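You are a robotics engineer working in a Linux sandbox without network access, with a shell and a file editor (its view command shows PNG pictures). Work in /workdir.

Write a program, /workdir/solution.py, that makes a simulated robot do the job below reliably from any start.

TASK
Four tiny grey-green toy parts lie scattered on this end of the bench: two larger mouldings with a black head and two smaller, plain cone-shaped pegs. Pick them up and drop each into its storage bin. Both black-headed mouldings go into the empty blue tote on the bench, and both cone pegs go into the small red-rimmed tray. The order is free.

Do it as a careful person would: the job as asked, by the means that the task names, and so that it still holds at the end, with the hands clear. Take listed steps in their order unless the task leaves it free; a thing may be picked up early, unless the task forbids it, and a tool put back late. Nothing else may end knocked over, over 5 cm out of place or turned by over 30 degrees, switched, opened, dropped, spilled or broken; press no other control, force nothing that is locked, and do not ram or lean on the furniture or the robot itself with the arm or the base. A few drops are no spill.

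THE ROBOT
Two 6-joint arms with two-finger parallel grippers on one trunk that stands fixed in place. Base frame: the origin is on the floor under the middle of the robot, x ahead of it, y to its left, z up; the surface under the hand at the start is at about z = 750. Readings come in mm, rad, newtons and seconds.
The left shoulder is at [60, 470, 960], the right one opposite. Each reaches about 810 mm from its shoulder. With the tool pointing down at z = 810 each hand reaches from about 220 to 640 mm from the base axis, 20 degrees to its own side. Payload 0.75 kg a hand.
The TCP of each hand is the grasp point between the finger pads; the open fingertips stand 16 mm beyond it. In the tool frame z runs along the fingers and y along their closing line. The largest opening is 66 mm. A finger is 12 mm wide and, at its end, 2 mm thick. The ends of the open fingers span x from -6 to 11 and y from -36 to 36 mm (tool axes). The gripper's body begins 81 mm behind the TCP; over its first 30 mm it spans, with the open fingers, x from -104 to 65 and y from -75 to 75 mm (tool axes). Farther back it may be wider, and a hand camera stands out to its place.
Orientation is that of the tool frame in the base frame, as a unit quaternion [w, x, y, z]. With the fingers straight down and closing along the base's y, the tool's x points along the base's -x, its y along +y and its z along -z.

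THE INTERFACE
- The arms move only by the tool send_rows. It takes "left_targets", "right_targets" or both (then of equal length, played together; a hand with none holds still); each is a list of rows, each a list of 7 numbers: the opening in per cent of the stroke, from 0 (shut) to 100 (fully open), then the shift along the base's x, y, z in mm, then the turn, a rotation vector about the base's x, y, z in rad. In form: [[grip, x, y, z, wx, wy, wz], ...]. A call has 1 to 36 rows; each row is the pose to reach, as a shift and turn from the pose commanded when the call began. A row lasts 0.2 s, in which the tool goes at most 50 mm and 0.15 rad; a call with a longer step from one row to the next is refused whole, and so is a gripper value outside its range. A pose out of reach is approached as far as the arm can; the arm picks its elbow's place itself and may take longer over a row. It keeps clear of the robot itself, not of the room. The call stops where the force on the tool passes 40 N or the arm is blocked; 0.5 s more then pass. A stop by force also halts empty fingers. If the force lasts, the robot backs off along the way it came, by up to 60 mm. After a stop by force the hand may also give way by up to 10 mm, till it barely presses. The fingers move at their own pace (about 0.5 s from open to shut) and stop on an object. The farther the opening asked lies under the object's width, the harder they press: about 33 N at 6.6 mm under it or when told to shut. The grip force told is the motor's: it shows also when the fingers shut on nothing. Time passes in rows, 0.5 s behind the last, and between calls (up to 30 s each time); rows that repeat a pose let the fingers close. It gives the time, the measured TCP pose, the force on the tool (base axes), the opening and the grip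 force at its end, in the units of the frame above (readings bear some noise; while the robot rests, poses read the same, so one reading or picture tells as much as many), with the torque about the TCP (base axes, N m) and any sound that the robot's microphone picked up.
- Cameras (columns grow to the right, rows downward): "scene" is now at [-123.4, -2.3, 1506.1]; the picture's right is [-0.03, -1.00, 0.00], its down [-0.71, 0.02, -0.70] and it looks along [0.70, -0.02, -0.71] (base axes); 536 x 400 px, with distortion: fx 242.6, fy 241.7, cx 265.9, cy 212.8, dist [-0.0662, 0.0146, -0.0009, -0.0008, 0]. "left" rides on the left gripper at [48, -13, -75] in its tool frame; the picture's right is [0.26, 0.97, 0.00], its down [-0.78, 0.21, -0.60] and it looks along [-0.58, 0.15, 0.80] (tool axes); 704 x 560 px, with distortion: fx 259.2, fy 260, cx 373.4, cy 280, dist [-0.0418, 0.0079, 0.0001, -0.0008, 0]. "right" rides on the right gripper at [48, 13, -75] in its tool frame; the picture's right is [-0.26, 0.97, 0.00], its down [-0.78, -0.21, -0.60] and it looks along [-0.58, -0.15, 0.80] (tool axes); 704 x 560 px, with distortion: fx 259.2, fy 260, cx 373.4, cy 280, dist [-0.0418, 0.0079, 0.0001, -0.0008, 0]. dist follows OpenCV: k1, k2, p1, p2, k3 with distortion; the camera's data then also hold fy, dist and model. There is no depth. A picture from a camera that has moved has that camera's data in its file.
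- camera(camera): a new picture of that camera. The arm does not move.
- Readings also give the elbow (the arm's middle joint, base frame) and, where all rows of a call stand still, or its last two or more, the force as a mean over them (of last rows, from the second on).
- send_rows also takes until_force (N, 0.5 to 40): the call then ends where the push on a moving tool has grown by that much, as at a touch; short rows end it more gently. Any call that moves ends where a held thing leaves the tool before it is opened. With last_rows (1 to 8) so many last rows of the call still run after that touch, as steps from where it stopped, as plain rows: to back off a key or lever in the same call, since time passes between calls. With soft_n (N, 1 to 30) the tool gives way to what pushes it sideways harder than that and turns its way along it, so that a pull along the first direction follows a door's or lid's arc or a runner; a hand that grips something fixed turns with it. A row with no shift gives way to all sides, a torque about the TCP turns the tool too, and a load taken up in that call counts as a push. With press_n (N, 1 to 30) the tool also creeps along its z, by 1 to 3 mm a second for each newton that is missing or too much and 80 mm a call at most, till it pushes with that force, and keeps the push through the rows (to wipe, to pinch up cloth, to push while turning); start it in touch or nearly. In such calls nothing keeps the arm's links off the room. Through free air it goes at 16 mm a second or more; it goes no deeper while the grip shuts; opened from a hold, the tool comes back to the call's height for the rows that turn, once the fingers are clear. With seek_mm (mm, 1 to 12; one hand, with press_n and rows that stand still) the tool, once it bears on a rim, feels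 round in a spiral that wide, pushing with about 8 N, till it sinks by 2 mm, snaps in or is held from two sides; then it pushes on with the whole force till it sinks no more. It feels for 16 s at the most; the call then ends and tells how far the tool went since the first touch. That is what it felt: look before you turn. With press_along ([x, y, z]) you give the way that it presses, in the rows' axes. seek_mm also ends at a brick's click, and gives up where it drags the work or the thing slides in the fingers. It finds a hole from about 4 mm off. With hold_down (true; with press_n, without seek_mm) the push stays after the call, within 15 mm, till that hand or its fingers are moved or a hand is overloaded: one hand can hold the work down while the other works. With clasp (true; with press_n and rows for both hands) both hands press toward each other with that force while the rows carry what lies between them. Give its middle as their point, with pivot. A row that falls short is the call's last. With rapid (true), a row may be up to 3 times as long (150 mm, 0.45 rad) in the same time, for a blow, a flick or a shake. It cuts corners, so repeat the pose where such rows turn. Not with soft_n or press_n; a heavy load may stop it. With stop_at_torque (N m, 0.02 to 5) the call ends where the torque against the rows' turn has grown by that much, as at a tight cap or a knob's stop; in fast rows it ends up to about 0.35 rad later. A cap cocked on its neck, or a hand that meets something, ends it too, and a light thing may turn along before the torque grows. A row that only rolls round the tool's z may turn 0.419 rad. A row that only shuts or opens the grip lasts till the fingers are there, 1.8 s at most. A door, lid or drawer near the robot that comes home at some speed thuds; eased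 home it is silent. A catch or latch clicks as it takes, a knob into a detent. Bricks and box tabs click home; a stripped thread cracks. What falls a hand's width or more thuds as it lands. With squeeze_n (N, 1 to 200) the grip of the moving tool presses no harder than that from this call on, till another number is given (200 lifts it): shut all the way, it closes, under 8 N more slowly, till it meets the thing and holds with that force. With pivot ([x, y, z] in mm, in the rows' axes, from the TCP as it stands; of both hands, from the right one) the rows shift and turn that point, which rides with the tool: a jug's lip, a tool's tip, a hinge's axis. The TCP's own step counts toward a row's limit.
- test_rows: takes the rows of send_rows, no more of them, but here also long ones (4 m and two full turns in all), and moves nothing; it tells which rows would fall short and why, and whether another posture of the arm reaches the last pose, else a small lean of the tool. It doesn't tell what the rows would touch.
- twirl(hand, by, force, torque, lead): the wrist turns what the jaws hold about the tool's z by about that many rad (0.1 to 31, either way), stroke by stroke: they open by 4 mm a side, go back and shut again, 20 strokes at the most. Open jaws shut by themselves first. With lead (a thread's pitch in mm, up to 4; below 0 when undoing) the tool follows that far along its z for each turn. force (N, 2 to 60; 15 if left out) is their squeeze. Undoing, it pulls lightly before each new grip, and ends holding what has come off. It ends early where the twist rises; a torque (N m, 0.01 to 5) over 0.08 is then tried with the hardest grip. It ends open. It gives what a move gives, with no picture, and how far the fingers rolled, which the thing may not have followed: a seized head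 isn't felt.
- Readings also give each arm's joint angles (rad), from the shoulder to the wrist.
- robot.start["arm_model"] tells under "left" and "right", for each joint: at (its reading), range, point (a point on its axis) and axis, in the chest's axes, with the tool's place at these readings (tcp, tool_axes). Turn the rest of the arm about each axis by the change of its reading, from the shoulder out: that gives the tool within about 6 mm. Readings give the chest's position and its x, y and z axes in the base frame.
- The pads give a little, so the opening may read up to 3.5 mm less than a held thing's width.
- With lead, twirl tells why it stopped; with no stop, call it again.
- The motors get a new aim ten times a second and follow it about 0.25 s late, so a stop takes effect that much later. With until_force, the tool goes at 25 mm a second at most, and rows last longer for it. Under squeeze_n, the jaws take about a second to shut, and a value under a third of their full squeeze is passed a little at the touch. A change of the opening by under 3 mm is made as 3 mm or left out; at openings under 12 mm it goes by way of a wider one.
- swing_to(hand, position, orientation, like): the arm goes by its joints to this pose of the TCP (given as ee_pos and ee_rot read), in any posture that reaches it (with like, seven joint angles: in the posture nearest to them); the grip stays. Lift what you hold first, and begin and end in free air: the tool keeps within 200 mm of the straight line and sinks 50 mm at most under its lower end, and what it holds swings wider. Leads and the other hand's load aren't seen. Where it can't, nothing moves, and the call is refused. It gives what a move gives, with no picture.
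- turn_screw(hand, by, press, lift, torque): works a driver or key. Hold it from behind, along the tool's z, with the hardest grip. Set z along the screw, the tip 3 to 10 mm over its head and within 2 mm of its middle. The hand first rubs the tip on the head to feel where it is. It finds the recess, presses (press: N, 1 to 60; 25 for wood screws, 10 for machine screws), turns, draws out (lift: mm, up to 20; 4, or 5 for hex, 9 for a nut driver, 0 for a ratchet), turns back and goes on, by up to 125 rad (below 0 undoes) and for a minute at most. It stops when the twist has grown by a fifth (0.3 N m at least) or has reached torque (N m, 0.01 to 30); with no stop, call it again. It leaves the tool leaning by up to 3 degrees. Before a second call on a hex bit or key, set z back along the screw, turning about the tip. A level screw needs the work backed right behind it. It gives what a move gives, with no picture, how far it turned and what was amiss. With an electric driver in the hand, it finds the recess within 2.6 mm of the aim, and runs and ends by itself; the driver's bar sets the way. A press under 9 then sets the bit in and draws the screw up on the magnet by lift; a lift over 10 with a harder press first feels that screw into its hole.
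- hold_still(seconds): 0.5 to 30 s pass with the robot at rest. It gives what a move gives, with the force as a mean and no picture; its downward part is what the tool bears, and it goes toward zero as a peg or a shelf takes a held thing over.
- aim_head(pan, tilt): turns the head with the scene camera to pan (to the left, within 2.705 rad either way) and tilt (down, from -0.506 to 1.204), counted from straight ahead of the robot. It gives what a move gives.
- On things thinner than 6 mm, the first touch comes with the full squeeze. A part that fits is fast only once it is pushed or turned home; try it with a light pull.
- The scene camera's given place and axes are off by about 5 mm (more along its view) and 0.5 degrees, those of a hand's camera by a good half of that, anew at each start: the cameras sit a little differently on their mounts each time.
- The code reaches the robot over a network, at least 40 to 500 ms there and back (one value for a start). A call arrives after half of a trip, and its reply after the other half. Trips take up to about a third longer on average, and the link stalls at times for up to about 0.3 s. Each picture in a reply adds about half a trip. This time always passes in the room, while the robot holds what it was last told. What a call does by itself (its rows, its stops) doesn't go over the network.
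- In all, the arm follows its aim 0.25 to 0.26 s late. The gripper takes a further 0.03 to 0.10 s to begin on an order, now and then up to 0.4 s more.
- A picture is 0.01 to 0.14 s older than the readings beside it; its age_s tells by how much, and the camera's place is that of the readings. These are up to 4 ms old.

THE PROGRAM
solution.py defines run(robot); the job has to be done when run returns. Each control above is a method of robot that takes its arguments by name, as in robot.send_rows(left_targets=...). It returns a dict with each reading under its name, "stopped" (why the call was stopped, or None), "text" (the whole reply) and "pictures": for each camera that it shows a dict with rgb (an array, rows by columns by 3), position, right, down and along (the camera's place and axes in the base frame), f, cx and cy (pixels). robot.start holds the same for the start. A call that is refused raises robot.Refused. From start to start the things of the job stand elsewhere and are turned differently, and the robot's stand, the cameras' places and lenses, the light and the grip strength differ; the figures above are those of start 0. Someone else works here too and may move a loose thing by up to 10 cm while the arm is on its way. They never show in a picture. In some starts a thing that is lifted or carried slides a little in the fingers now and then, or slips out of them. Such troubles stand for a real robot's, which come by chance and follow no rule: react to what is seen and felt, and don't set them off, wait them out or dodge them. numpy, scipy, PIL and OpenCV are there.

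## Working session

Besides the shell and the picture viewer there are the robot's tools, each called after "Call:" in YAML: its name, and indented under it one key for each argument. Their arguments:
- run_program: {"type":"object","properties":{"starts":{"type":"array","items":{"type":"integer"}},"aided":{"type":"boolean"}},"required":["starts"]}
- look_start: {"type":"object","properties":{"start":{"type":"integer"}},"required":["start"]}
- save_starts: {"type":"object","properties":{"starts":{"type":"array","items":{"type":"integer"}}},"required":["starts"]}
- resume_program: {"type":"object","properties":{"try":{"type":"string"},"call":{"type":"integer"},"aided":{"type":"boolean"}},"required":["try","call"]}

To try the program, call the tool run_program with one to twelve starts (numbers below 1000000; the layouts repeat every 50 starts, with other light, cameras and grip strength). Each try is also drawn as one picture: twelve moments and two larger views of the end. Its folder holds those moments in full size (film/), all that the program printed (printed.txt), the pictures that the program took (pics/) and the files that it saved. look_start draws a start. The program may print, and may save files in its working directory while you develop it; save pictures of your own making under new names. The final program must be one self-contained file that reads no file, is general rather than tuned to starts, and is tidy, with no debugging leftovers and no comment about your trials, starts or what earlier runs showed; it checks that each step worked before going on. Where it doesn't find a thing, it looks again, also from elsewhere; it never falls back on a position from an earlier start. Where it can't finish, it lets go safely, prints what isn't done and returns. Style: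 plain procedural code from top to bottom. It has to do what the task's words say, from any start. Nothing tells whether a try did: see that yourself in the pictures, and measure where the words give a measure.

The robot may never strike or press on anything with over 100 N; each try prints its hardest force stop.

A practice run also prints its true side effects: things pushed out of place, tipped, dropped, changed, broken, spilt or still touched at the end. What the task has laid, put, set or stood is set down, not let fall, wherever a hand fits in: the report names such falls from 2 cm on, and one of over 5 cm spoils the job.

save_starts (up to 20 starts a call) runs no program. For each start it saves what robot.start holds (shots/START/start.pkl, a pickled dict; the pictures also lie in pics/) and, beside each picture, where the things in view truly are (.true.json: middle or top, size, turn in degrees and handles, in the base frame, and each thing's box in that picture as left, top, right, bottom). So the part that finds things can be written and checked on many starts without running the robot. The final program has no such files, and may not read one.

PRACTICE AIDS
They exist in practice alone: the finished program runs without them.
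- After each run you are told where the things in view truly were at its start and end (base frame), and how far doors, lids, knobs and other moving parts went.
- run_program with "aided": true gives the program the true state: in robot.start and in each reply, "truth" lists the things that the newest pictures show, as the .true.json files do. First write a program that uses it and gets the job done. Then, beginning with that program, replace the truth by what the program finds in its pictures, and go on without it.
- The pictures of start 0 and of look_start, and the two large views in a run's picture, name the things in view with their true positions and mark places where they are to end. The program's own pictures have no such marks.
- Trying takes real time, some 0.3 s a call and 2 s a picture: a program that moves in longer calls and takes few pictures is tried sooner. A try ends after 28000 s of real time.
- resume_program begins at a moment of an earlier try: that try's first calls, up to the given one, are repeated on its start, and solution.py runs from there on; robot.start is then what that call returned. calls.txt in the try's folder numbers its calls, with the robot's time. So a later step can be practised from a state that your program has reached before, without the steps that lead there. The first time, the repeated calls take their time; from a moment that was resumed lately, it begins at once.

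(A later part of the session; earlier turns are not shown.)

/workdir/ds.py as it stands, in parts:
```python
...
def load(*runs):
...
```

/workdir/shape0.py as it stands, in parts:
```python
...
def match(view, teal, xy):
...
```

```bash
cd /workdir; for r in 23 0; do python3 closings.py runs/012_start$r | cut -c5-150; grep "TRIAL\|OK\|FAIL\|between False\|sound" runs/012_start$r/trace.txt | cut -c1-110 | awk '/TRIAL/{printf "\n"} {printf "%s |", $0}'; echo; done
```

```text
start23 47 l c sq 1 twist   -1->  -1 tilt 82->82 lean  -0 d [0. 0.] w 20.2 f 1.0 later [] []
start23 76 l c sq 2 twist   -1->  -1 tilt 82->101 lean  -0 d [0.  0.1] w 13.2 f 4.0 later [(13.2, 3.2)] [(13.0, 2.5)]
start23 122 l c sq 3 twist   -2->  -1 tilt 82->173 lean  -1 d [-0.2 -2.7] w 4.8 f 5.8 later [(5.0, 3.6)] [(5.0, 3.6)]
start23 168 l c sq 4.5 twist    1->  38 tilt 82->82 lean  -0 d [ 18.3 -18.1] w 0.0 f 19.4 later [] []
start23 196 l c sq 1 twist   -1->  -1 tilt 82->82 lean  -1 d [0. 0.] w 17.5 f 0.7 later [(13.8, 0.7)] [(13.2, 1.8)]
start23 241 l c sq 2 twist    1->  -1 tilt 82->177 lean  -1 d [0.6 1. ] w 5.0 f 4.4 later [(5.0, 4.5)] [(5.0, 4.2)]
start23 287 l c sq 3 twist    2->  -3 tilt 82->107 lean   0 d [-0.7  1.3] w 13.2 f 4.6 later [(13.2, 4.4)] [(0.0, 0.1)]
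start23 342 l c sq 4.5 twist   -0->  -2 tilt 82->102 lean  -2 d [1.1 0. ] w 13.2 f 4.2 later [(13.2, 4.2)] [(13.2, 3.8)]
start23 388 l c sq 1 twist   -1->  -1 tilt 82->95 lean  -1 d [0. 0.] w 13.5 f 0.3 later [(13.5, 0.3)] [(13.2, 2.8)]
start23 433 l c sq 2 twist    2->   2 tilt 82->82 lean   0 d [0. 0.] w 19.5 f 1.1 later [(0.2, 0.0)] [(0.2, 0.0)]
start23 463 l c sq 3 twist    2->   0 tilt 82->102 lean   1 d [0.5 0.8] w 13.2 f 3.0 later [(13.2, 2.5)] [(13.0, 3.6)]
start23 507 l c sq 4.5 twist   -2->   1 tilt 82->178 lean  -1 d [0.6 2.3] w 5.0 f 3.8 later [(5.0, 3.3)] [(5.0, 3.2)]
start23 683 l c sq 2 twist   68->  36 tilt 180->180 lean   1 d [-0.2  2.8] w 6.0 f 19.3 later [(5.0, 3.7)] [(5.0, 4.1)]
start23 778 l c sq 3 twist   72->  54 tilt 180->82 lean  -1 d [131.4  16.3] w 0.0 f 0.0 later [] []
start23 807 l c sq 4.5 twist   -1->  41 tilt 82->168 lean  -0 d [-2.5  1.4] w 6.8 f 4.7 later [(6.8, 4.6)] [(6.8, 4.6)]
start23 852 l c sq 1 twist    2->   2 tilt 82->82 lean  -1 d [0. 0.] w 24.2 f 0.9 later [] []
start23 880 l c sq 2 twist    2->  -0 tilt 82->170 lean  -1 d [0.1 0.2] w 5.2 f 2.0 later [(5.2, 2.2)] [(5.2, 2.0)]
start23 926 l c sq 3 twist   -2->  -0 tilt 82->168 lean  -1 d [ 2.  -0.7] w 5.0 f 5.4 later [(5.0, 4.6)] [(5.0, 5.1)]
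start23 974 l c sq 4.5 twist   -2->  -0 tilt 82->178 lean   0 d [ 2.  -0.1] w 4.8 f 5.1 later [(4.8, 5.6)] [(4.8, 4.9)]
start23 1218 l c sq 3 twist   70->  -1 tilt 180->172 lean   1 d [-0.2  1.4] w 5.0 f 4.0 later [(5.0, 4.8)] [(5.0, 3.5)]

 23 TRIAL 0 1 | 47 FAIL it is not in the fingers |
 53 TRIAL 1 2 | 98 OK (array([-9.5, -4.3]), 0.99) |
 98 TRIAL 2 3 |146 OK (array([-3.2, 12. ]), 0.99) |
146 TRIAL 3 4.5 |168 FAIL it is not in the fingers |
173 TRIAL 4 1 |218 OK (array([ 6.3, 10.8]), 0.99) |
218 TRIAL 5 2 |264 OK (array([-8.9, -2.3]), 0.99) |
264 TRIAL 6 3 |290 FAIL stopped in row 4 (left hand): the held thing left the tool; the commanded pose is now the measured on |
318 TRIAL 7 4.5 |366 OK (array([-2.8, 13.5]), 0.99) |
366 TRIAL 8 1 |411 OK (array([-1.8, 11. ]), 0.99) |
411 TRIAL 9 2 |434 FAIL it is not in the fingers |
438 TRIAL 10 3 |484 OK (array([2.4, 6.9]), 0.99) |
484 TRIAL 11 4.5 |528 OK (array([1.2, 1.2]), 0.82) |
528 TRIAL 12 1 |622 FAIL the fingers do not get round it |
628 TRIAL 13 2 |706 OK (array([-2.9,  2.7]), 0.82) |
706 TRIAL 14 3 |778 FAIL it is not in the fingers |
784 TRIAL 15 4.5 |830 OK (array([ 4.6, 10.4]), 0.99) |
830 TRIAL 16 1 |852 FAIL it is not in the fingers |
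857 TRIAL 17 2 |902 OK (array([-0. , 10.1]), 0.99) |
902 TRIAL 18 3 |949 OK (array([ 0.3, 18.1]), 0.99) |
949 TRIAL 19 4.5 |998 OK (array([-6.9,  3.6]), 0.82) |
998 TRIAL 20 1 |1115 FAIL the fingers do not get round it |
1121 TRIAL 21 2 |1191 FAIL the fingers do not get round it |
1197 TRIAL 22 3 |1242 OK (array([-5. ,  2.6]), 0.82) |
1242 TRIAL 23 4.5 |
start0 47 l c sq 1 twist    6->  -6 tilt 82->95 lean  -2 d [-1.9  0.5] w 13.6 f 3.4 later [(13.6, 3.3)] [(13.6, 3.2)]
start0 93 l c sq 2 twist    9->   9 tilt 82->101 lean  -2 d [0.  0.9] w 13.3 f 3.0 later [(13.3, 3.3)] [(13.3, 2.9)]
start0 136 l c sq 3 twist    8-> -38 tilt 82->180 lean  -1 d [-1.8  0.6] w 6.9 f 3.4 later [(7.1, 3.6)] [(6.9, 3.7)]
start0 264 l c sq 1 twist   81->  81 tilt 180->180 lean   1 d [0. 0.] w 22.1 f 0.7 later [] []
start0 299 l c sq 2 twist  -65->   9 tilt 180->174 lean  -0 d [-7.1  1.7] w 5.1 f 4.2 later [(5.1, 4.4)] [(5.1, 3.8)]
start0 342 l c sq 3 twist    7->   7 tilt 82->90 lean  -2 d [-0.5  1.9] w 13.1 f 3.2 later [(13.1, 3.6)] [(13.1, 3.6)]
start0 389 l c sq 4.5 twist    8->  17 tilt 82->82 lean  -1 d [-11.3   4.1] w 0.2 f 0.1 later [] []
start0 420 l c sq 1 twist    7->   9 tilt 82->82 lean  -0 d [-1.2  1.9] w 13.1 f 2.8 later [(13.1, 3.2)] [(13.1, 3.8)]
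start0 467 l c sq 2 twist    5->   7 tilt 82->87 lean  -1 d [0.3 0.9] w 13.1 f 2.9 later [(13.1, 3.2)] [(13.1, 2.7)]
start0 516 l c sq 3 twist    8->  11 tilt 82->11 lean  -1 d [-2.  -0.8] w 0.0 f 17.3 later [] []
start0 545 l c sq 4.5 twist   16->  16 tilt 78->77 lean   0 d [0. 0.] w 13.1 f 4.8 later [(13.3, 5.3)] [(13.1, 4.7)]
start0 591 l c sq 1 twist    7->   7 tilt 82->100 lean  -2 d [ 0.1 -0.1] w 13.3 f 3.4 later [(13.3, 2.6)] [(13.3, 3.1)]
start0 636 l c sq 2 twist    7->   7 tilt 82->82 lean  -1 d [0. 0.] w 25.8 f 1.9 later [] []
start0 666 l c sq 3 twist    7->   7 tilt 82->104 lean  -1 d [ 0.  -0.1] w 13.1 f 3.2 later [(13.1, 3.9)] [(13.1, 3.3)]
start0 713 l c sq 4.5 twist    5->   5 tilt 82->82 lean   0 d [0. 0.] w 20.0 f 3.4 later [] []
start0 743 l c sq 1 twist    6->  13 tilt 82->114 lean   0 d [1.4 1.2] w 13.3 f 1.6 later [(13.3, 2.1)] [(13.3, 1.8)]
start0 788 l c sq 2 twist    5->   9 tilt 82->100 lean   1 d [-0.  -0.1] w 13.1 f 4.6 later [(13.1, 4.4)] [(13.1, 4.0)]
start0 832 l c sq 3 twist    7->   7 tilt 82->91 lean   1 d [-0.   1.3] w 13.1 f 4.2 later [(13.1, 4.5)] [(13.1, 3.4)]
start0 877 l c sq 4.5 twist    7->  11 tilt 82->113 lean  -1 d [ 1.  -0.4] w 13.1 f 4.3 later [(12.7, 3.0)] [(0.0, 0.0)]
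start0 933 l c sq 1 twist    5->   5 tilt 82->82 lean   2 d [0. 0.] w 27.4 f 0.9 later [] []
start0 962 l c sq 2 twist    5->   6 tilt 82->99 lean   1 d [-0.  -0.1] w 13.3 f 2.4 later [(13.3, 2.4)] [(13.3, 2.5)]
start0 1005 l c sq 3 twist    9->   7 tilt 82->106 lean  -2 d [1.1 0.2] w 13.3 f 2.9 later [(13.3, 3.0)] [(13.3, 3.2)]
start0 1052 l c sq 4.5 twist    6->  12 tilt 82->117 lean   0 d [3.5 0.6] w 12.9 f 3.5 later [(12.9, 3.9)] [(11.0, 12.9)]

 23 TRIAL 0 1 | 71 OK (array([-1. , -4.7]), 0.99) |
 71 TRIAL 1 2 |115 OK (array([-12.2,   0.3]), 0.99) |
115 TRIAL 2 3 |158 OK (array([-2.6,  3.3]), 0.84) |
158 TRIAL 3 4.5 |232 FAIL the fingers do not get round it |
238 TRIAL 4 1 |264 FAIL it is not in the fingers |
270 TRIAL 5 2 |320 OK (array([-1.9, 14.7]), 0.99) |
320 TRIAL 6 3 |366 OK (array([-6.1,  3.5]), 0.99) |
366 TRIAL 7 4.5 |389 FAIL it is not in the fingers |
395 TRIAL 8 1 |443 OK (array([-3. ,  5.3]), 0.99) |
443 TRIAL 9 2 |493 OK (array([-5.7,  9.2]), 0.99) |
493 TRIAL 10 3 |516 FAIL it is not in the fingers |
522 TRIAL 11 4.5 |567 OK (array([-1.2, -6.2]), 0.99) |
567 TRIAL 12 1 |614 OK (array([-9.4, -1.7]), 0.99) |
614 TRIAL 13 2 |636 FAIL it is not in the fingers |
642 TRIAL 14 3 |689 OK (array([-6.8,  1.6]), 0.99) |
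689 TRIAL 15 4.5 |713 FAIL it is not in the fingers |
719 TRIAL 16 1 |766 OK (array([-10.3,  -1.2]), 0.99) |
766 TRIAL 17 2 |810 OK (array([-10.5,  -2.3]), 0.99) |
810 TRIAL 18 3 |853 OK (array([-5.7, -5.6]), 0.99) |
853 TRIAL 19 4.5 |880 FAIL stopped in row 5 (left hand): the held thing left the tool; the commanded pose is now the measured on |
910 TRIAL 20 1 |933 FAIL it is not in the fingers |
938 TRIAL 21 2 |983 OK (array([-4. , 16.1]), 0.99) |
983 TRIAL 22 3 |1030 OK (array([ 3.1, 12.8]), 0.99) |
1030 TRIAL 23 4.5 |1073 OK (array([-0.1, 22.3]), 0.99) |
```

```bash
cd /workdir && cat > cl2.py <<'EOF'
import pickle,sys,re,numpy as np
from scipy.spatial.transform import Rotation
np.set_printoptions(precision=1,suppress=True,linewidth=200)
for run in sys.argv[1:]:
    L=pickle.load(open(run+'/log.pkl','rb')); tr=open(run+'/trace.txt').read().split('\n')
    for j,l in enumerate(tr):
        m=re.match(r'\s*(\d+) shut',l)
        if not m: continue
        i=int(m.group(1)); bt=[x for x in tr[j-4:j] if 'between' in x][-1].split()
        r=L[i][2]; p=np.array(r['left_ee_pos']); w,x,y,z=r['left_ee_rot']; A=Rotation.from_quat([x,y,z,w]).as_matrix()
        def peg(r,p):
            ps=[t for t in r['truth'] if 'peg' in t['name']]; return min(ps,key=lambda t:np.linalg.norm(t['centre']-p))
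        t0=peg(L[i-1][2],p)
        if t0['tilt']>120: continue
        blobs=[x for x in tr[j-6:j] if 'blob' in x]; b=min(blobs,key=lambda x:float(re.search(r' d (\d+)',x).group(1))); h=int(b.split()[-1])
        side=np.sign(A[:2,1]@[np.cos(np.radians(h)),np.sin(np.radians(h))])
        ser=[]
        for k in range(i,min(i+9,len(L))):
            q=L[k][2]
            if 'left_ee_pos' not in q or L[k][0]!='send_rows': continue
            if L[k][1]['left_targets'][-1][0]>0: break
            t=peg(q,np.array(q['left_ee_pos'])); ser.append('%d/%.1f'%(t['tilt'],q['left_grip_width']))
        roll=np.degrees(np.arcsin(A[2,1]))*side
        print(run[-2:],i,'sq',L[i][1]['squeeze_n'],'pin side %+d'%side,'across',bt[3],'to pin %.1f'%(float(bt[4])*side),'z',bt[6],'roll(pin up) %.1f'%roll,'zc',peg(r,p)['centre'][2],*ser[:5])
EOF
python3 cl2.py runs/012_start23 runs/012_start0
```

```text
23 47 sq 1 pin side +1 across 0.3 to pin -0.2 z 753.8 roll(pin up) 1.3 zc 755.0 82/20.2
23 76 sq 2 pin side -1 across -0.5 to pin -0.3 z 753.6 roll(pin up) -1.1 zc 758.0 101/13.2 101/13.2 92/13.0 92/13.0 91/13.0
23 122 sq 3 pin side -1 across -1.1 to pin 0.5 z 753.6 roll(pin up) -1.1 zc 761.0 173/4.8 173/5.0 172/5.0 173/5.0 172/5.0
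23 168 sq 4.5 pin side +1 across -0.3 to pin -0.2 z 753.5 roll(pin up) 1.5 zc 755.0 82/0.0
23 196 sq 1 pin side -1 across 1.0 to pin -0.0 z 753.6 roll(pin up) -0.8 zc 755.0 82/17.5 103/13.8 106/13.8 104/13.8 104/13.8
23 241 sq 2 pin side +1 across -0.6 to pin 0.1 z 753.7 roll(pin up) 1.2 zc 760.0 177/5.0 177/5.0 176/5.0 178/5.0 176/5.0
23 287 sq 3 pin side -1 across 0.3 to pin -0.7 z 753.6 roll(pin up) -1.5 zc 758.0 107/13.2 107/13.2 108/13.2 80/0.0
23 342 sq 4.5 pin side +1 across 1.3 to pin -1.5 z 753.7 roll(pin up) 0.3 zc 757.0 102/13.2 99/13.2 104/13.2 101/13.2 102/13.2
23 388 sq 1 pin side +1 across -2.2 to pin -0.0 z 753.9 roll(pin up) 1.4 zc 756.0 95/13.5 94/13.5 94/13.5 96/13.5 94/13.5
23 433 sq 2 pin side +1 across 1.3 to pin -1.0 z 753.9 roll(pin up) 1.3 zc 755.0 82/19.5 82/0.2
23 463 sq 3 pin side +1 across -0.3 to pin 0.1 z 753.6 roll(pin up) 0.8 zc 758.0 102/13.2 104/13.2 89/13.0 92/13.0 92/13.0
23 507 sq 4.5 pin side +1 across 0.8 to pin 0.3 z 753.6 roll(pin up) 1.0 zc 761.0 178/5.0 180/5.0 176/5.0 178/5.0 176/5.0
23 807 sq 4.5 pin side +1 across 0.0 to pin 1.1 z 752.6 roll(pin up) 1.5 zc 760.0 168/6.8 168/6.8 169/6.8 168/6.8 169/6.8
23 852 sq 1 pin side +1 across -0.4 to pin -0.7 z 752.6 roll(pin up) 1.3 zc 755.0 82/24.2
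23 880 sq 2 pin side +1 across 1.4 to pin 0.3 z 752.5 roll(pin up) 1.6 zc 761.0 170/5.2 171/5.2 171/5.2 170/5.2 170/5.2
23 926 sq 3 pin side +1 across 0.2 to pin 0.1 z 752.8 roll(pin up) 1.1 zc 766.0 168/5.0 168/5.0 168/5.0 168/5.0 169/5.0
23 974 sq 4.5 pin side +1 across 0.2 to pin -0.7 z 751.7 roll(pin up) 1.2 zc 760.0 178/4.8 177/4.8 179/4.8 174/4.8 174/4.8
t0 47 sq 1 pin side +1 across -0.6 to pin -0.4 z 754.8 roll(pin up) -2.0 zc 756.0 95/13.6 93/13.6 95/13.6 95/13.6 96/13.6
t0 93 sq 2 pin side -1 across -0.4 to pin -1.0 z 754.5 roll(pin up) 1.6 zc 759.0 101/13.3 100/13.3 102/13.3 102/13.3 102/13.3
t0 136 sq 3 pin side -1 across -0.4 to pin 0.5 z 754.4 roll(pin up) 2.1 zc 760.0 180/6.9 179/7.1 178/7.1 178/7.1 178/7.1
t0 342 sq 3 pin side +1 across -1.9 to pin -0.6 z 754.1 roll(pin up) -1.1 zc 756.0 90/13.1 89/13.1 91/13.1 90/13.1 91/13.1
t0 389 sq 4.5 pin side -1 across -0.6 to pin -1.0 z 753.4 roll(pin up) 2.4 zc 755.0 82/0.2
t0 420 sq 1 pin side +1 across -1.1 to pin -0.3 z 752.4 roll(pin up) -2.4 zc 755.0 82/13.1 82/13.1 83/13.1 82/13.1 81/13.1
t0 467 sq 2 pin side +1 across -0.7 to pin -0.0 z 753.0 roll(pin up) -2.3 zc 756.0 87/13.1 88/13.1 88/13.1 86/13.1 86/13.1
t0 516 sq 3 pin side +1 across -1.5 to pin 0.4 z 752.5 roll(pin up) -2.2 zc 776.0 11/0.0
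t0 545 sq 4.5 pin side -1 across -1.6 to pin 0.1 z 752.8 roll(pin up) 2.2 zc 756.0 77/13.1 90/13.3 90/13.3 90/13.3 92/13.3
t0 591 sq 1 pin side -1 across 0.9 to pin 0.4 z 752.1 roll(pin up) 1.8 zc 757.0 100/13.3 99/13.3 101/13.3 100/13.3 101/13.3
t0 636 sq 2 pin side -1 across 0.9 to pin -0.2 z 752.9 roll(pin up) 2.2 zc 755.0 82/25.8
t0 666 sq 3 pin side -1 across 0.3 to pin -0.8 z 753.1 roll(pin up) 2.0 zc 757.0 104/13.1 104/13.1 104/13.1 106/13.1 83/13.1
t0 713 sq 4.5 pin side -1 across 0.3 to pin 0.2 z 752.9 roll(pin up) 2.3 zc 755.0 82/20.0
t0 743 sq 1 pin side -1 across 0.4 to pin -0.3 z 753.0 roll(pin up) 2.4 zc 760.0 114/13.3 114/13.3 112/13.3 115/13.3 114/13.3
t0 788 sq 2 pin side -1 across -1.4 to pin 0.4 z 753.0 roll(pin up) 2.4 zc 758.0 100/13.1 100/13.1 98/13.1 101/13.1 100/13.1
t0 832 sq 3 pin side -1 across 2.5 to pin 0.9 z 753.0 roll(pin up) 2.1 zc 757.0 91/13.1 92/13.1 90/13.1 92/13.1 92/13.1
t0 877 sq 4.5 pin side -1 across -0.5 to pin 0.7 z 752.9 roll(pin up) 2.0 zc 758.0 113/13.1 122/12.7 123/12.7 89/0.0
t0 933 sq 1 pin side +1 across 1.2 to pin -0.7 z 754.4 roll(pin up) -2.3 zc 755.0 82/27.4
t0 962 sq 2 pin side +1 across 0.0 to pin -0.0 z 754.3 roll(pin up) -2.7 zc 757.0 99/13.3 98/13.3 103/13.3 100/13.3 98/13.3
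t0 1005 sq 3 pin side +1 across -0.9 to pin -0.3 z 754.6 roll(pin up) -1.3 zc 758.0 106/13.3 107/13.3 105/13.3 104/13.3 105/13.3
t0 1052 sq 4.5 pin side +1 across 0.3 to pin -0.4 z 754.3 roll(pin up) -2.4 zc 758.0 117/12.9 118/12.9 87/11.0 84/11.0 85/11.0
```

```bash
cd /workdir && python3 - <<'EOF'
import pickle,re,numpy as np
for run in ('runs/012_start23','runs/012_start0'):
    L=pickle.load(open(run+'/log.pkl','rb')); tr=open(run+'/trace.txt').read().split('\n')
    for l in tr:
        m=re.match(r'\s*(\d+) shut',l)
        if not m: continue
        i=int(m.group(1)); r=L[i][2]
        F=[L[k][2].get('left_mean force',L[k][2].get('left_contact_force'))[2] for k in range(i-8,i+1) if L[k][0]=='send_rows']
        Z=[L[k][2]['left_ee_pos'][2] for k in range(i-8,i+1) if L[k][0]=='send_rows']
        print(run[-2:],i,'sq',L[i][1]['squeeze_n'],'w',r['left_grip_width'],'dt %.1f'%(r['clock']-L[i-2][2]['clock']),'F',np.round(F,1),'dz',np.round(np.array(Z)-Z[-1],1), '<<<<' if r['left_grip_width']>15 else '')
EOF
python3 ds.py runs/012_start23 > /dev/null 2>&1 & python3 ds.py runs/012_start0 2>&1 | tail -1; wait
```

```text
23 47 sq 1 w 20.2 dt 6.2 F [ 4.4  5.3  8.7 14.2 12.5  8.   4.1  4.8] dz [ 2.6  1.1 -0.2 -0.2 -0.2 -0.2 -0.1  0. ] <<<<
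23 76 sq 2 w 13.2 dt 2.9 F [ 5.6  5.4  7.4 12.7 11.1  8.7  3.8  3.3] dz [3.5 1.6 0.2 0.1 0.1 0.1 0.2 0. ] 
23 122 sq 3 w 4.8 dt 3.6 F [ 5.3  9.1 18.8 16.8 13.2  9.   5.   1.4] dz [1.5 0.2 0.1 0.1 0.1 0.1 0.2 0. ] 
23 168 sq 4.5 w 0.0 dt 2.9 F [ 4.4  4.9 10.1 16.7 13.9 10.4  3.8  2.8] dz [ 2.8  0.5 -0.6 -0.9 -0.9 -0.8 -0.8  0. ] 
23 196 sq 1 w 17.5 dt 6.3 F [ 5.5  4.5  5.6  7.2 10.5  8.5  5.   4.4] dz [7.2 3.4 2.3 0.2 0.2 0.2 0.2 0. ] <<<<
23 241 sq 2 w 5.0 dt 3.4 F [ 5.4  4.6  5.8 11.2  9.2  5.8  0.6  0.9] dz [ 3.7  1.7  0.3 -0.1 -0.1 -0.1  0.1  0. ] 
23 287 sq 3 w 13.2 dt 3.0 F [ 5.6  5.4  5.7 13.  10.9  8.2  2.9  1.2] dz [ 4.4  2.3  0.  -0.1 -0.1 -0.1 -0.1  0. ] 
23 342 sq 4.5 w 13.2 dt 2.6 F [5.  4.6 4.4 8.1 8.8 7.1 5.  6.7] dz [2.1 0.2 0.1 0.1 0.1 0.1 0.1 0. ] 
23 388 sq 1 w 13.5 dt 2.4 F [ 6.   5.7  5.5 12.  10.6  7.4  3.7  1.9] dz [ 5.6  4.   0.4 -0.1 -0.1 -0.1 -0.1  0. ] 
23 433 sq 2 w 19.5 dt 6.3 F [ 5.   5.4  5.   6.2 11.   9.8  4.8  7.2] dz [5.1 3.1 1.6 0.1 0.1 0.1 0.1 0. ] <<<<
23 463 sq 3 w 13.2 dt 2.5 F [ 5.3 10.5 19.2 16.4 10.   6.9  0.8  0.5] dz [ 1.  -0.3 -0.2 -0.2 -0.2 -0.2 -0.1  0. ] 
23 507 sq 4.5 w 5.0 dt 3.0 F [5.1 5.5 5.8 7.3 9.1 7.  4.5 5.6] dz [ 2.4  0.9  0.1  0.1  0.1  0.1 -0.2  0. ] 
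23 683 sq 2 w 6.0 dt 2.9 F [5.5 5.6 5.5 5.9 9.5 7.8 3.6 3. ] dz [ 6.7  4.6  2.3 -0.2 -0.2 -0.2 -0.1  0. ] 
23 778 sq 3 w 0.0 dt 3.0 F [5.  4.7 4.6 5.1 8.3 6.6 3.2 2.9] dz [ 7.7  4.7  1.9  0.1 -0.1 -0.1  0.   0. ] 
23 807 sq 4.5 w 6.8 dt 2.9 F [5.6 5.6 4.  6.3 9.7 8.8 5.5 3.9] dz [5.2 3.5 1.5 0.1 0.  0.  0.  0. ] 
23 852 sq 1 w 24.2 dt 6.2 F [ 5.7  5.3  5.   5.5 11.4  8.8  5.6  4.9] dz [ 5.9  3.9  2.3  0.2 -0.1 -0.1 -0.1  0. ] <<<<
23 880 sq 2 w 5.2 dt 2.8 F [ 5.2  5.1  5.3  7.3 11.   8.3  5.4  5.1] dz [3.5 2.  0.1 0.  0.  0.  0.  0. ] 
23 926 sq 3 w 5.0 dt 3.3 F [ 5.1  5.2  5.8 11.9 11.2  6.5  1.8  3.1] dz [2.9 0.7 0.2 0.2 0.2 0.2 0.2 0. ] 
23 974 sq 4.5 w 4.8 dt 3.1 F [ 5.4  9.4 18.1 17.1 12.6  8.8  3.2  2.2] dz [ 1.   0.  -0.1 -0.1  0.   0.   0.   0. ] 
23 1218 sq 3 w 5.0 dt 3.5 F [ 5.2  5.6  4.5  5.7 10.5  9.1  3.4  2.8] dz [ 5.6  3.8  2.1  0.  -0.1 -0.1 -0.1  0. ] 
t0 47 sq 1 w 13.6 dt 3.7 F [ 4.9  5.7  8.  12.2 11.6  5.9  2.   2.7] dz [3.9 2.4 0.1 0.  0.  0.1 0.2 0. ] 
t0 93 sq 2 w 13.3 dt 3.5 F [ 6.1  5.8 16.2 21.1 16.8 12.9  5.5  2.6] dz [ 2.6  1.2 -0.1 -0.3 -0.2 -0.2 -0.1  0. ] 
t0 136 sq 3 w 6.9 dt 4.3 F [ 6.3  6.   6.   6.2 16.9 11.8  5.   2. ] dz [ 6.6  5.3  2.2  0.3 -0.1 -0.1 -0.1  0. ] 
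t0 264 sq 1 w 22.1 dt 7.2 F [ 5.9  3.7  5.9  7.4 11.6  7.5  3.6  5. ] dz [ 4.8  2.2  1.6  0.1 -0.1 -0.1  0.   0. ] <<<<
t0 299 sq 2 w 5.1 dt 4.5 F [ 5.8  5.9  5.9  6.3 11.7 10.1  3.7  4.6] dz [5.9 4.1 2.9 0.6 0.1 0.1 0.  0. ] 
t0 342 sq 3 w 13.1 dt 3.5 F [ 6.6  5.7  6.1 16.5 15.6  9.6  5.   2.3] dz [ 5.   2.9 -0.1 -0.3 -0.3 -0.2 -0.1  0. ] 
t0 389 sq 4.5 w 0.2 dt 3.8 F [ 5.8  4.7  9.4 17.1 14.8  9.2  2.8  4. ] dz [ 2.3  0.9  0.  -0.1 -0.1 -0.1  0.1  0. ] 
t0 420 sq 1 w 13.1 dt 3.9 F [ 6.3  3.8  6.2 13.6 11.1  7.5  1.3  2.2] dz [ 4.9  2.4  0.6 -0.2 -0.2 -0.1 -0.1  0. ] 
t0 467 sq 2 w 13.1 dt 3.5 F [ 5.6 11.1 24.3 20.4 12.   8.1  1.1  2.1] dz [ 0.6 -1.2 -1.3 -1.3 -1.2 -1.1 -0.6  0. ] 
t0 516 sq 3 w 0.0 dt 3.8 F [ 6.4  6.7  5.9 14.5 12.9  6.1  0.4  1.7] dz [3.8 1.8 0.5 0.1 0.  0.1 0.  0. ] 
t0 545 sq 4.5 w 13.1 dt 3.9 F [ 5.7  4.   6.3 23.3 17.7  8.9  1.8 -0.2] dz [ 4.7  2.1 -0.3 -0.4 -0.4 -0.3 -0.2  0. ] 
t0 591 sq 1 w 13.3 dt 3.6 F [ 6.   5.7 11.6 17.8 15.8 10.7  3.8  2.5] dz [ 2.7  0.6 -0.3 -0.4 -0.4 -0.3 -0.3  0. ] 
t0 636 sq 2 w 25.8 dt 7.2 F [ 6.   5.4  6.   5.6 10.8  6.9  2.7  4.8] dz [ 5.2  2.2  1.4  0.1 -0.1  0.   0.2  0. ] <<<<
t0 666 sq 3 w 13.1 dt 3.6 F [ 6.   6.   6.8 14.5 13.8 10.4  4.7  2.6] dz [ 2.7  1.6  0.  -0.1 -0.1 -0.1  0.   0. ] 
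t0 713 sq 4.5 w 20.0 dt 7.3 F [ 3.9  6.1 12.8 18.4 15.8 10.   1.8  6.4] dz [ 1.5  1.  -0.1 -0.1 -0.1 -0.1  0.   0. ] <<<<
t0 743 sq 1 w 13.3 dt 3.4 F [ 6.1  6.   9.9 20.4 15.7  8.1  3.7  3.4] dz [ 3.6  0.8 -0.1 -0.1  0.   0.   0.1  0. ] 
t0 788 sq 2 w 13.1 dt 3.4 F [ 6.2  6.3  5.6  6.3 14.6 12.1  5.3  2.4] dz [7.6 5.  2.3 0.5 0.  0.  0.1 0. ] 
t0 832 sq 3 w 13.1 dt 3.5 F [ 6.   6.   5.6  6.4 10.2  6.5  2.4  2.5] dz [ 5.8  3.7  1.8  0.  -0.1 -0.1  0.   0. ] 
t0 877 sq 4.5 w 13.1 dt 3.6 F [ 6.3  6.3  9.8 18.6 16.1  9.5  5.4  5.8] dz [ 2.8  1.2 -0.3 -0.4 -0.3 -0.2 -0.2  0. ] 
t0 933 sq 1 w 27.4 dt 7.2 F [ 5.6  5.4  8.2 10.8 11.5 10.   5.6  5.6] dz [1.1 0.1 0.  0.  0.  0.  0.  0. ] <<<<
t0 962 sq 2 w 13.3 dt 3.3 F [ 5.3  5.5  7.8 10.3  9.7  7.2  5.1  4. ] dz [3.3 1.3 0.1 0.  0.  0.  0.  0. ] 
t0 1005 sq 3 w 13.3 dt 3.4 F [ 4.6  4.4  9.6 20.3 16.2 12.   3.7  1.8] dz [ 3.6  0.9  0.  -0.1 -0.1 -0.1  0.1  0. ] 
t0 1052 sq 4.5 w 12.9 dt 4.1 F [ 5.8  5.3  5.9  4.6 12.1 11.6  5.8  4.9] dz [ 5.   2.8  2.3  0.  -0.1 -0.1  0.   0. ] 
runs/012_start0 181
```

```bash
cd /workdir && wc -l main.py && sed -n 1,330p main.py
```

```text
897 main.py
"""Puts the two black-headed mouldings into the blue tote and the two cone pegs into the red-rimmed tray.

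Lengths are in mm. A hand's pose is the place of the middle of its fingertips and its axes, in the base frame.
"""
from itertools import product
from types import SimpleNamespace

import cv2
import numpy as np
from scipy.optimize import least_squares
from scipy.spatial.transform import Rotation

# The bench
MAT_Z = 753.0
PART_Z = 756.5
BIN_FLOOR_Z = 758.0
EACH_KIND = 2
ROUNDS = 7

# The robot; points of the hand are in its tool frame
STROKE = 66.0
GRIP_OPENING = 28.0
SQUEEZE_N = 7
WRIST_REACH = 555.0
TRUNK_FRONT = 136.0
TIP = np.array([3.5, 0.0, 15.5])
TIP_CORNER = np.array([8.5, 0.0, 15.5])
WRIST = np.array([0.0, 0.0, -200.0])
DOWN = np.diag([-1.0, 1.0, -1.0])
FINGER = np.array([(-56, -28, 28, 25), (-10, -12, 14, 10), (15.5, -2.5, 9, 2.5)])  # z, least x, most x, thickness

# The parts as they lie: convex pieces, each the hull of discs (x, y, height, radius); x points to the head or pin
SHAPES = {
    "moulding": [[(x, y, height, r) for x, y, r in ((-4.8, 0, 3.7), (-0.9, 2.8, 3.3), (-0.9, -2.8, 3.3))
                  for height in (0.4, 4.4)],
                 [(4.9, 0, 3.6, 2.8), (4.9, 0, 6.5, 2.8)]],
    "peg": [[(-5.8, 4.6, 2.6, 0.9), (-5.8, -4.6, 2.6, 0.9), (-5.5, 0, 6, 0.9), (-6.2, 0, 0.6, 0.9),
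             (1.7, 1.5, 1.9, 0.9), (1.7, -1.5, 1.9, 0.9)],
            [(1.7, 0, 1.9, 0.9), (5.6, 0, 1.6, 0.9)]],
}
# How poor a grip is, by the angle between the closing line and the part's x: a peg is best held from base to pin
GRIP_COST = {"moulding": ([0, 15, 30, 42, 55, 65, 78, 90], [1, 1.6, 5, 12, 6, 2.5, 0.6, 0]),
             "peg": ([0, 20, 45, 70, 90], [0, 4, 12, 12, 7])}
LEAN_COST = {"moulding": 0.05, "peg": 0.25}
PATCH_MM = 0.25
PATCH_GRID = np.dstack(np.meshgrid(*[np.arange(-64, 65) * PATCH_MM] * 2))
PATCH_RADIUS = np.linalg.norm(PATCH_GRID, axis=-1)
CIRCLE = np.c_[np.cos(np.arange(12) * np.pi / 6), np.sin(np.arange(12) * np.pi / 6)]


class Setback(Exception):
    """A step did not work out."""


# ---------------------------------------------------------------- poses and motion

def turn(vector):
    return Rotation.from_rotvec(vector).as_matrix()


def turn_between(axes, goal):
    return Rotation.from_matrix(goal @ axes.T).as_rotvec()


def attitude(yaw, lean=0.0):
    """Tool axes with the fingers down, tipped forward by lean and then turned by yaw (degrees)."""
    return turn([0, 0, np.radians(yaw)]) @ turn([0, -np.radians(lean), 0]) @ DOWN


def distance(a, b):
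    return np.linalg.norm(np.subtract(a, b), axis=-1)


def read_pose(reading, name):
    w, x, y, z = reading[name + "_ee_rot"]
    return np.array(reading[name + "_ee_pos"], float), Rotation.from_quat([x, y, z, w]).as_matrix()


def camera_axes(picture):
    return Rotation.from_matrix(np.array([picture["right"], picture["down"], picture["along"]]).T).as_matrix()


def new_arm(robot, name, side):
    picture = robot.start["pictures"][name]
    place, axes = read_pose(robot.start, name)
    model = robot.start["arm_model"][name]
    chest = np.array(robot.start["chest position"])
    return SimpleNamespace(
        robot=robot, name=name, side=side, model=model, chest=chest, shoulder=chest + model["point"][1],
        reading=robot.start, opening=STROKE, parked=False, cast=np.zeros(2), offsets=np.zeros(6), tracks=[],
        mount_place=axes.T @ (picture["position"] - place), mount_axes=axes.T @ camera_axes(picture),
        mount_shift=np.zeros(3), mount_known=False, last_grip=None)


def other_arm(job, arm):
    return next(other for other in job.arms if other is not arm)


def joint_lines(arm):
    """A point on each joint's axis and its direction, in the base frame."""
    lines, axes, origin = [], np.eye(3), arm.chest
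    for at, point, axis, angle in zip(arm.model["at"], np.array(arm.model["point"]), np.array(arm.model["axis"]),
                                      arm.reading[arm.name + "_joint angles"]):
        if axis.any():
            lines.append([origin + axes @ point, axes @ axis])
            step = turn(axis * (angle - at))
            origin, axes = origin + axes @ (point - step @ point), axes @ step
    return np.array(lines)


def pose_error(lines, offsets):
    """The rigid motion (turn, shift) from a read pose to the true one, given the joints' offsets."""
    axes, shift = np.eye(3), np.zeros(3)
    for j in reversed(range(6)):
        point, step = lines[..., j, 0, :], turn(lines[..., j, 1, :] * offsets[j])
        axes, shift = step @ axes, point + (step @ (shift - point)[..., None])[..., 0]
    return axes, shift


def tip_pose(arm):
    place, axes = read_pose(arm.reading, arm.name)
    error, shift = pose_error(joint_lines(arm), arm.offsets)
    return error @ (place + axes @ TIP) + shift, error @ axes


def row_to(arm, tip, axes):
    """The shift and turn that take the hand from where it is to this pose."""
    place, now = read_pose(arm.reading, arm.name)
    error, shift = pose_error(joint_lines(arm), arm.offsets)
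    axes, tip = error.T @ axes, error.T @ (tip - shift)
    return np.r_[tip - axes @ TIP - place, turn_between(now, axes)]


def targets(arm, rows):
    return {arm.name + "_targets": [[100 * arm.opening / STROKE, *map(float, row)] for row in rows]}


def send(arm, rows):
    arm.parked = False
    arm.reading = arm.robot.send_rows(**targets(arm, rows), squeeze_n=SQUEEZE_N)
    if arm.reading["stopped"]:
        raise Setback(arm.reading["stopped"])


def move(arm, tip, axes, step=25.0):
    row = row_to(arm, tip, axes)
    count = int(np.clip(np.ceil(max(np.linalg.norm(row[:3]) / step, np.linalg.norm(row[3:]) / 0.1)), 1, 34))
    send(arm, [row * min(1, i / count) for i in range(1, count + 3)])


def reach(arm, tip, axes, step=25.0):
    """Moves to a pose, and again where friction has left the hand short of it."""
    for _ in range(4):
        move(arm, tip, axes, step)
        miss = distance(tip_pose(arm)[0], tip)
        if miss < 9:
            return
    if miss > 20:
        raise Setback(f"the {arm.name} hand stays {miss:.0f} mm short of its aim")


def set_opening(arm, opening):
    arm.opening = opening
    send(arm, np.zeros((3, 6)))
    return grip_width(arm)


def grip_width(arm):
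    return arm.reading[arm.name + "_grip_width"]


def push_down(arm):
    return arm.reading.get(arm.name + "_mean force", arm.reading[arm.name + "_contact_force"])[2]


# ---------------------------------------------------------------- pictures

def take_view(robot, camera):
    picture = robot.camera(camera=camera)["pictures"][camera]
    logs = np.log(cv2.GaussianBlur(picture["rgb"].astype(np.float32), (0, 0), 0.6) + 12)
    return SimpleNamespace(
        red=logs[..., 0], green=logs[..., 1], blue=logs[..., 2], clear=np.ones(logs.shape[:2], bool),
        lens=np.array([[picture["f"], 0, picture["cx"]], [0, picture["fy"], picture["cy"]], [0, 0, 1]]),
        dist=np.array(picture["dist"], float), place=np.array(picture["position"], float), axes=camera_axes(picture))


def look(arm):
    """A picture from the hand's camera, with its corrected pose and a mask of what the fingers leave clear."""
    view = take_view(arm.robot, arm.name)
    view.lines, view.width = joint_lines(arm), grip_width(arm)
    view.read_axes = view.axes @ arm.mount_axes.T
    view.read_place = view.place - view.read_axes @ arm.mount_place
    correct_view(arm, view)
    clear = np.uint8(view.clear)
    for side in (-1, 1):
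        pixels = project_tool(view, finger_points(view.width, side, FINGER[:, 0]))
        end = pixels[-4:].mean(0)
        outline = np.vstack([pixels, end + 4 * (pixels[:-4] - end)]).clip(-9000, 9000)
        cv2.fillConvexPoly(clear, cv2.convexHull(np.int32(outline)), 0)
    view.clear = cv2.erode(clear, np.ones((3, 3)), borderValue=0) > 0
    return view


def correct_view(arm, view):
    error, shift = pose_error(view.lines, arm.offsets)
    view.tool_place, view.tool_axes = error @ view.read_place + shift, error @ view.read_axes
    view.place = view.tool_place + view.tool_axes @ (arm.mount_place + arm.mount_shift)
    view.axes = view.tool_axes @ arm.mount_axes
    return view


def project(view, points):
    local = (np.reshape(points, (-1, 3)) - view.place) @ view.axes
    x, y = (local[:, :2] / np.maximum(local[:, 2:], 1e-3)).T
    k1, k2, p1, p2, k3 = view.dist
    r = x * x + y * y
    gain = 1 + r * (k1 + r * (k2 + r * k3))
    bent = np.c_[x * gain + 2 * p1 * x * y + p2 * (r + 2 * x * x), y * gain + p1 * (r + 2 * y * y) + 2 * p2 * x * y]
    return bent * np.diag(view.lens)[:2] + view.lens[:2, 2]


def project_tool(view, points):
    return project(view, view.tool_place + np.reshape(points, (-1, 3)) @ view.tool_axes.T)


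def rays_of(view, pixels):
    flat = cv2.undistortPoints(np.reshape(pixels, (-1, 1, 2)).astype(float), view.lens, view.dist)[:, 0]
    return np.c_[flat, np.ones(len(flat))]


def on_plane(view, rays, z):
    rays = rays @ view.axes.T
    return view.place[:2] + rays[..., :2] * (z - view.place[2]) / np.minimum(rays[..., 2:], -1e-6)


def top_views(view, images, centre):
    """The images as seen from straight above, in a square round this place at the parts' height."""
    pixels = project(view, np.dstack([centre + PATCH_GRID, np.full_like(PATCH_RADIUS, PART_Z)]))
    pixels = np.float32(pixels.reshape(PATCH_GRID.shape).clip(-9000, 9000))
    return [cv2.remap(np.float32(image), pixels, None, cv2.INTER_LINEAR) for image in images]


# ---------------------------------------------------------------- calibration

def calibrate_mount(arm, views):
    """Finds the open fingertips in the pictures and shifts the camera's mount to match."""
    view = correct_view(arm, views[-1])
    light = np.mean([np.exp(np.max([v.red, v.green, v.blue], 0)) for v in views], 0)
    corners = np.array([TIP_CORNER + [0, side * view.width / 2, 0] for side in (-1, 1)])
    found = []
    for corner in corners:
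        pixel, shank = project_tool(view, [corner, [0, corner[1], -15]])
        left, top = np.round(pixel).astype(int) - 28
        window = cv2.resize(light[top:top + 57, left:left + 57], None, fx=4, fy=4, interpolation=cv2.INTER_CUBIC)
        dark, bright = np.percentile(window, [5, 70])
        finger = cv2.morphologyEx(np.uint8(window < 0.55 * dark + 0.45 * bright), cv2.MORPH_OPEN, np.ones((5, 5)))
        count, labels, stats, _ = cv2.connectedComponentsWithStats(finger)
        if count < 2:
            return
        points = (np.argwhere(labels == 1 + stats[1:, 4].argmax())[:, ::-1] + 0.5) / 4 - 0.5 + [left, top]
        found.append(points[(points @ (pixel - shank)).argmax()])
    fit = least_squares(lambda shift: (project_tool(view, corners - shift) - found).ravel(), np.zeros(3))
    dbg("mount", arm.name, fit.x, fit.fun)
    if np.linalg.norm(fit.fun) < 2.5 and np.abs(fit.x).max() < 10:
        arm.mount_shift, arm.mount_known = fit.x, True


def calibrate_joints(arm):
    """Fits the joints' offsets so that all sightings of a part that lay still meet at one place on the mat."""
    tracks = [track for track in arm.tracks if len(track) > 1][-12:]
    if not tracks:
        return
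    sightings = [s for track in tracks for s in track]
    owner = np.repeat(np.arange(len(tracks)), [len(track) for track in tracks])
    lines = np.array([s.view.lines for s in sightings])
    origins = np.array([s.view.read_place + s.view.read_axes @ (arm.mount_place + arm.mount_shift) for s in sightings])
    rays = np.array([s.view.read_axes @ arm.mount_axes @ s.ray for s in sightings])
    spread = np.radians([1.0, 0.8, 0.8, 3.0, 2.0, 3.0])

    def misfit(x):
        error, shift = pose_error(lines, x * spread)
        origin, ray = (error @ origins[..., None])[..., 0] + shift, (error @ rays[..., None])[..., 0]
        depth = (PART_Z - origin[:, 2]) / ray[:, 2]
        spots = origin[:, :2] + ray[:, :2] * depth[:, None]
        weights = 1 / (0.8 + 0.004 * depth / -ray[:, 2])
        means = np.array([np.average(spots[owner == k], 0, weights[owner == k] ** 2) for k in range(len(tracks))])
        return np.r_[((spots - means[owner]) * weights[:, None]).ravel(), x]

    fit = least_squares(misfit, arm.offsets / spread, loss="soft_l1")
    arm.offsets = fit.x * spread
    dbg("joints", arm.name, np.degrees(arm.offsets).round(1), len(sightings), fit.fun[:-6].std().round(2))


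# ---------------------------------------------------------------- finding the parts

def tints(arm, view):
    """How far each pixel leans to cyan and to blue, with the camera's colour cast taken out."""
    cyan, blue = view.green - view.red, view.blue - view.green
    grey = view.clear & (view.green > np.log(80)) & (view.green < np.log(240)) & (abs(cyan) < 0.25) & (abs(blue) < 0.3)
    if grey.sum() > 40000:
        arm.cast = np.array([np.median(cyan[grey]), np.median(blue[grey])])
    return cyan - arm.cast[0], blue - arm.cast[1]


def part_patch(view, cyan, blue, centre):
    """A top view that is 0 on grey or blue ground and about 0.2 on a part; None if the place is partly hidden."""
    cyan, blue, clear = top_views(view, (cyan, blue, view.clear), centre)
    if clear[PATCH_RADIUS < 8].mean() < 0.9:
        return None
    ground = (PATCH_RADIUS > 11) & (clear > 0.5)
    more_cyan, more_blue = cyan - np.median(cyan[ground]), blue - np.median(blue[ground])
    patch = -more_blue / 4 if np.median(blue[ground]) > 0.35 else more_cyan - np.maximum(more_blue, 0)
    return np.float32(patch.clip(0, 0.22) * (clear > 0.5))


def silhouette(kind, heading, slope):
    image = np.zeros((97, 97), np.uint8)
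    axes = turn([0, 0, np.radians(heading)])[:2, :2]
    for piece in SHAPES[kind]:
        points = np.vstack([axes @ [x, y] + slope * (MAT_Z + h - PART_Z) + r * CIRCLE for x, y, h, r in piece])
        cv2.fillConvexPoly(image, cv2.convexHull(np.int32(8 * (points / PATCH_MM + 48))), 255, cv2.LINE_AA, 3)
    return np.float32(image)


def match_shape(view, patch, centre, kind):
    """The score, heading and place of the best fit of this kind's silhouette to a top view."""
    way = np.r_[centre, PART_Z] - view.place
    blur = 1.3 * np.linalg.norm(way) / view.lens[0, 0] / PATCH_MM
    fits = []
    for heading in range(0, 360, 5):
```

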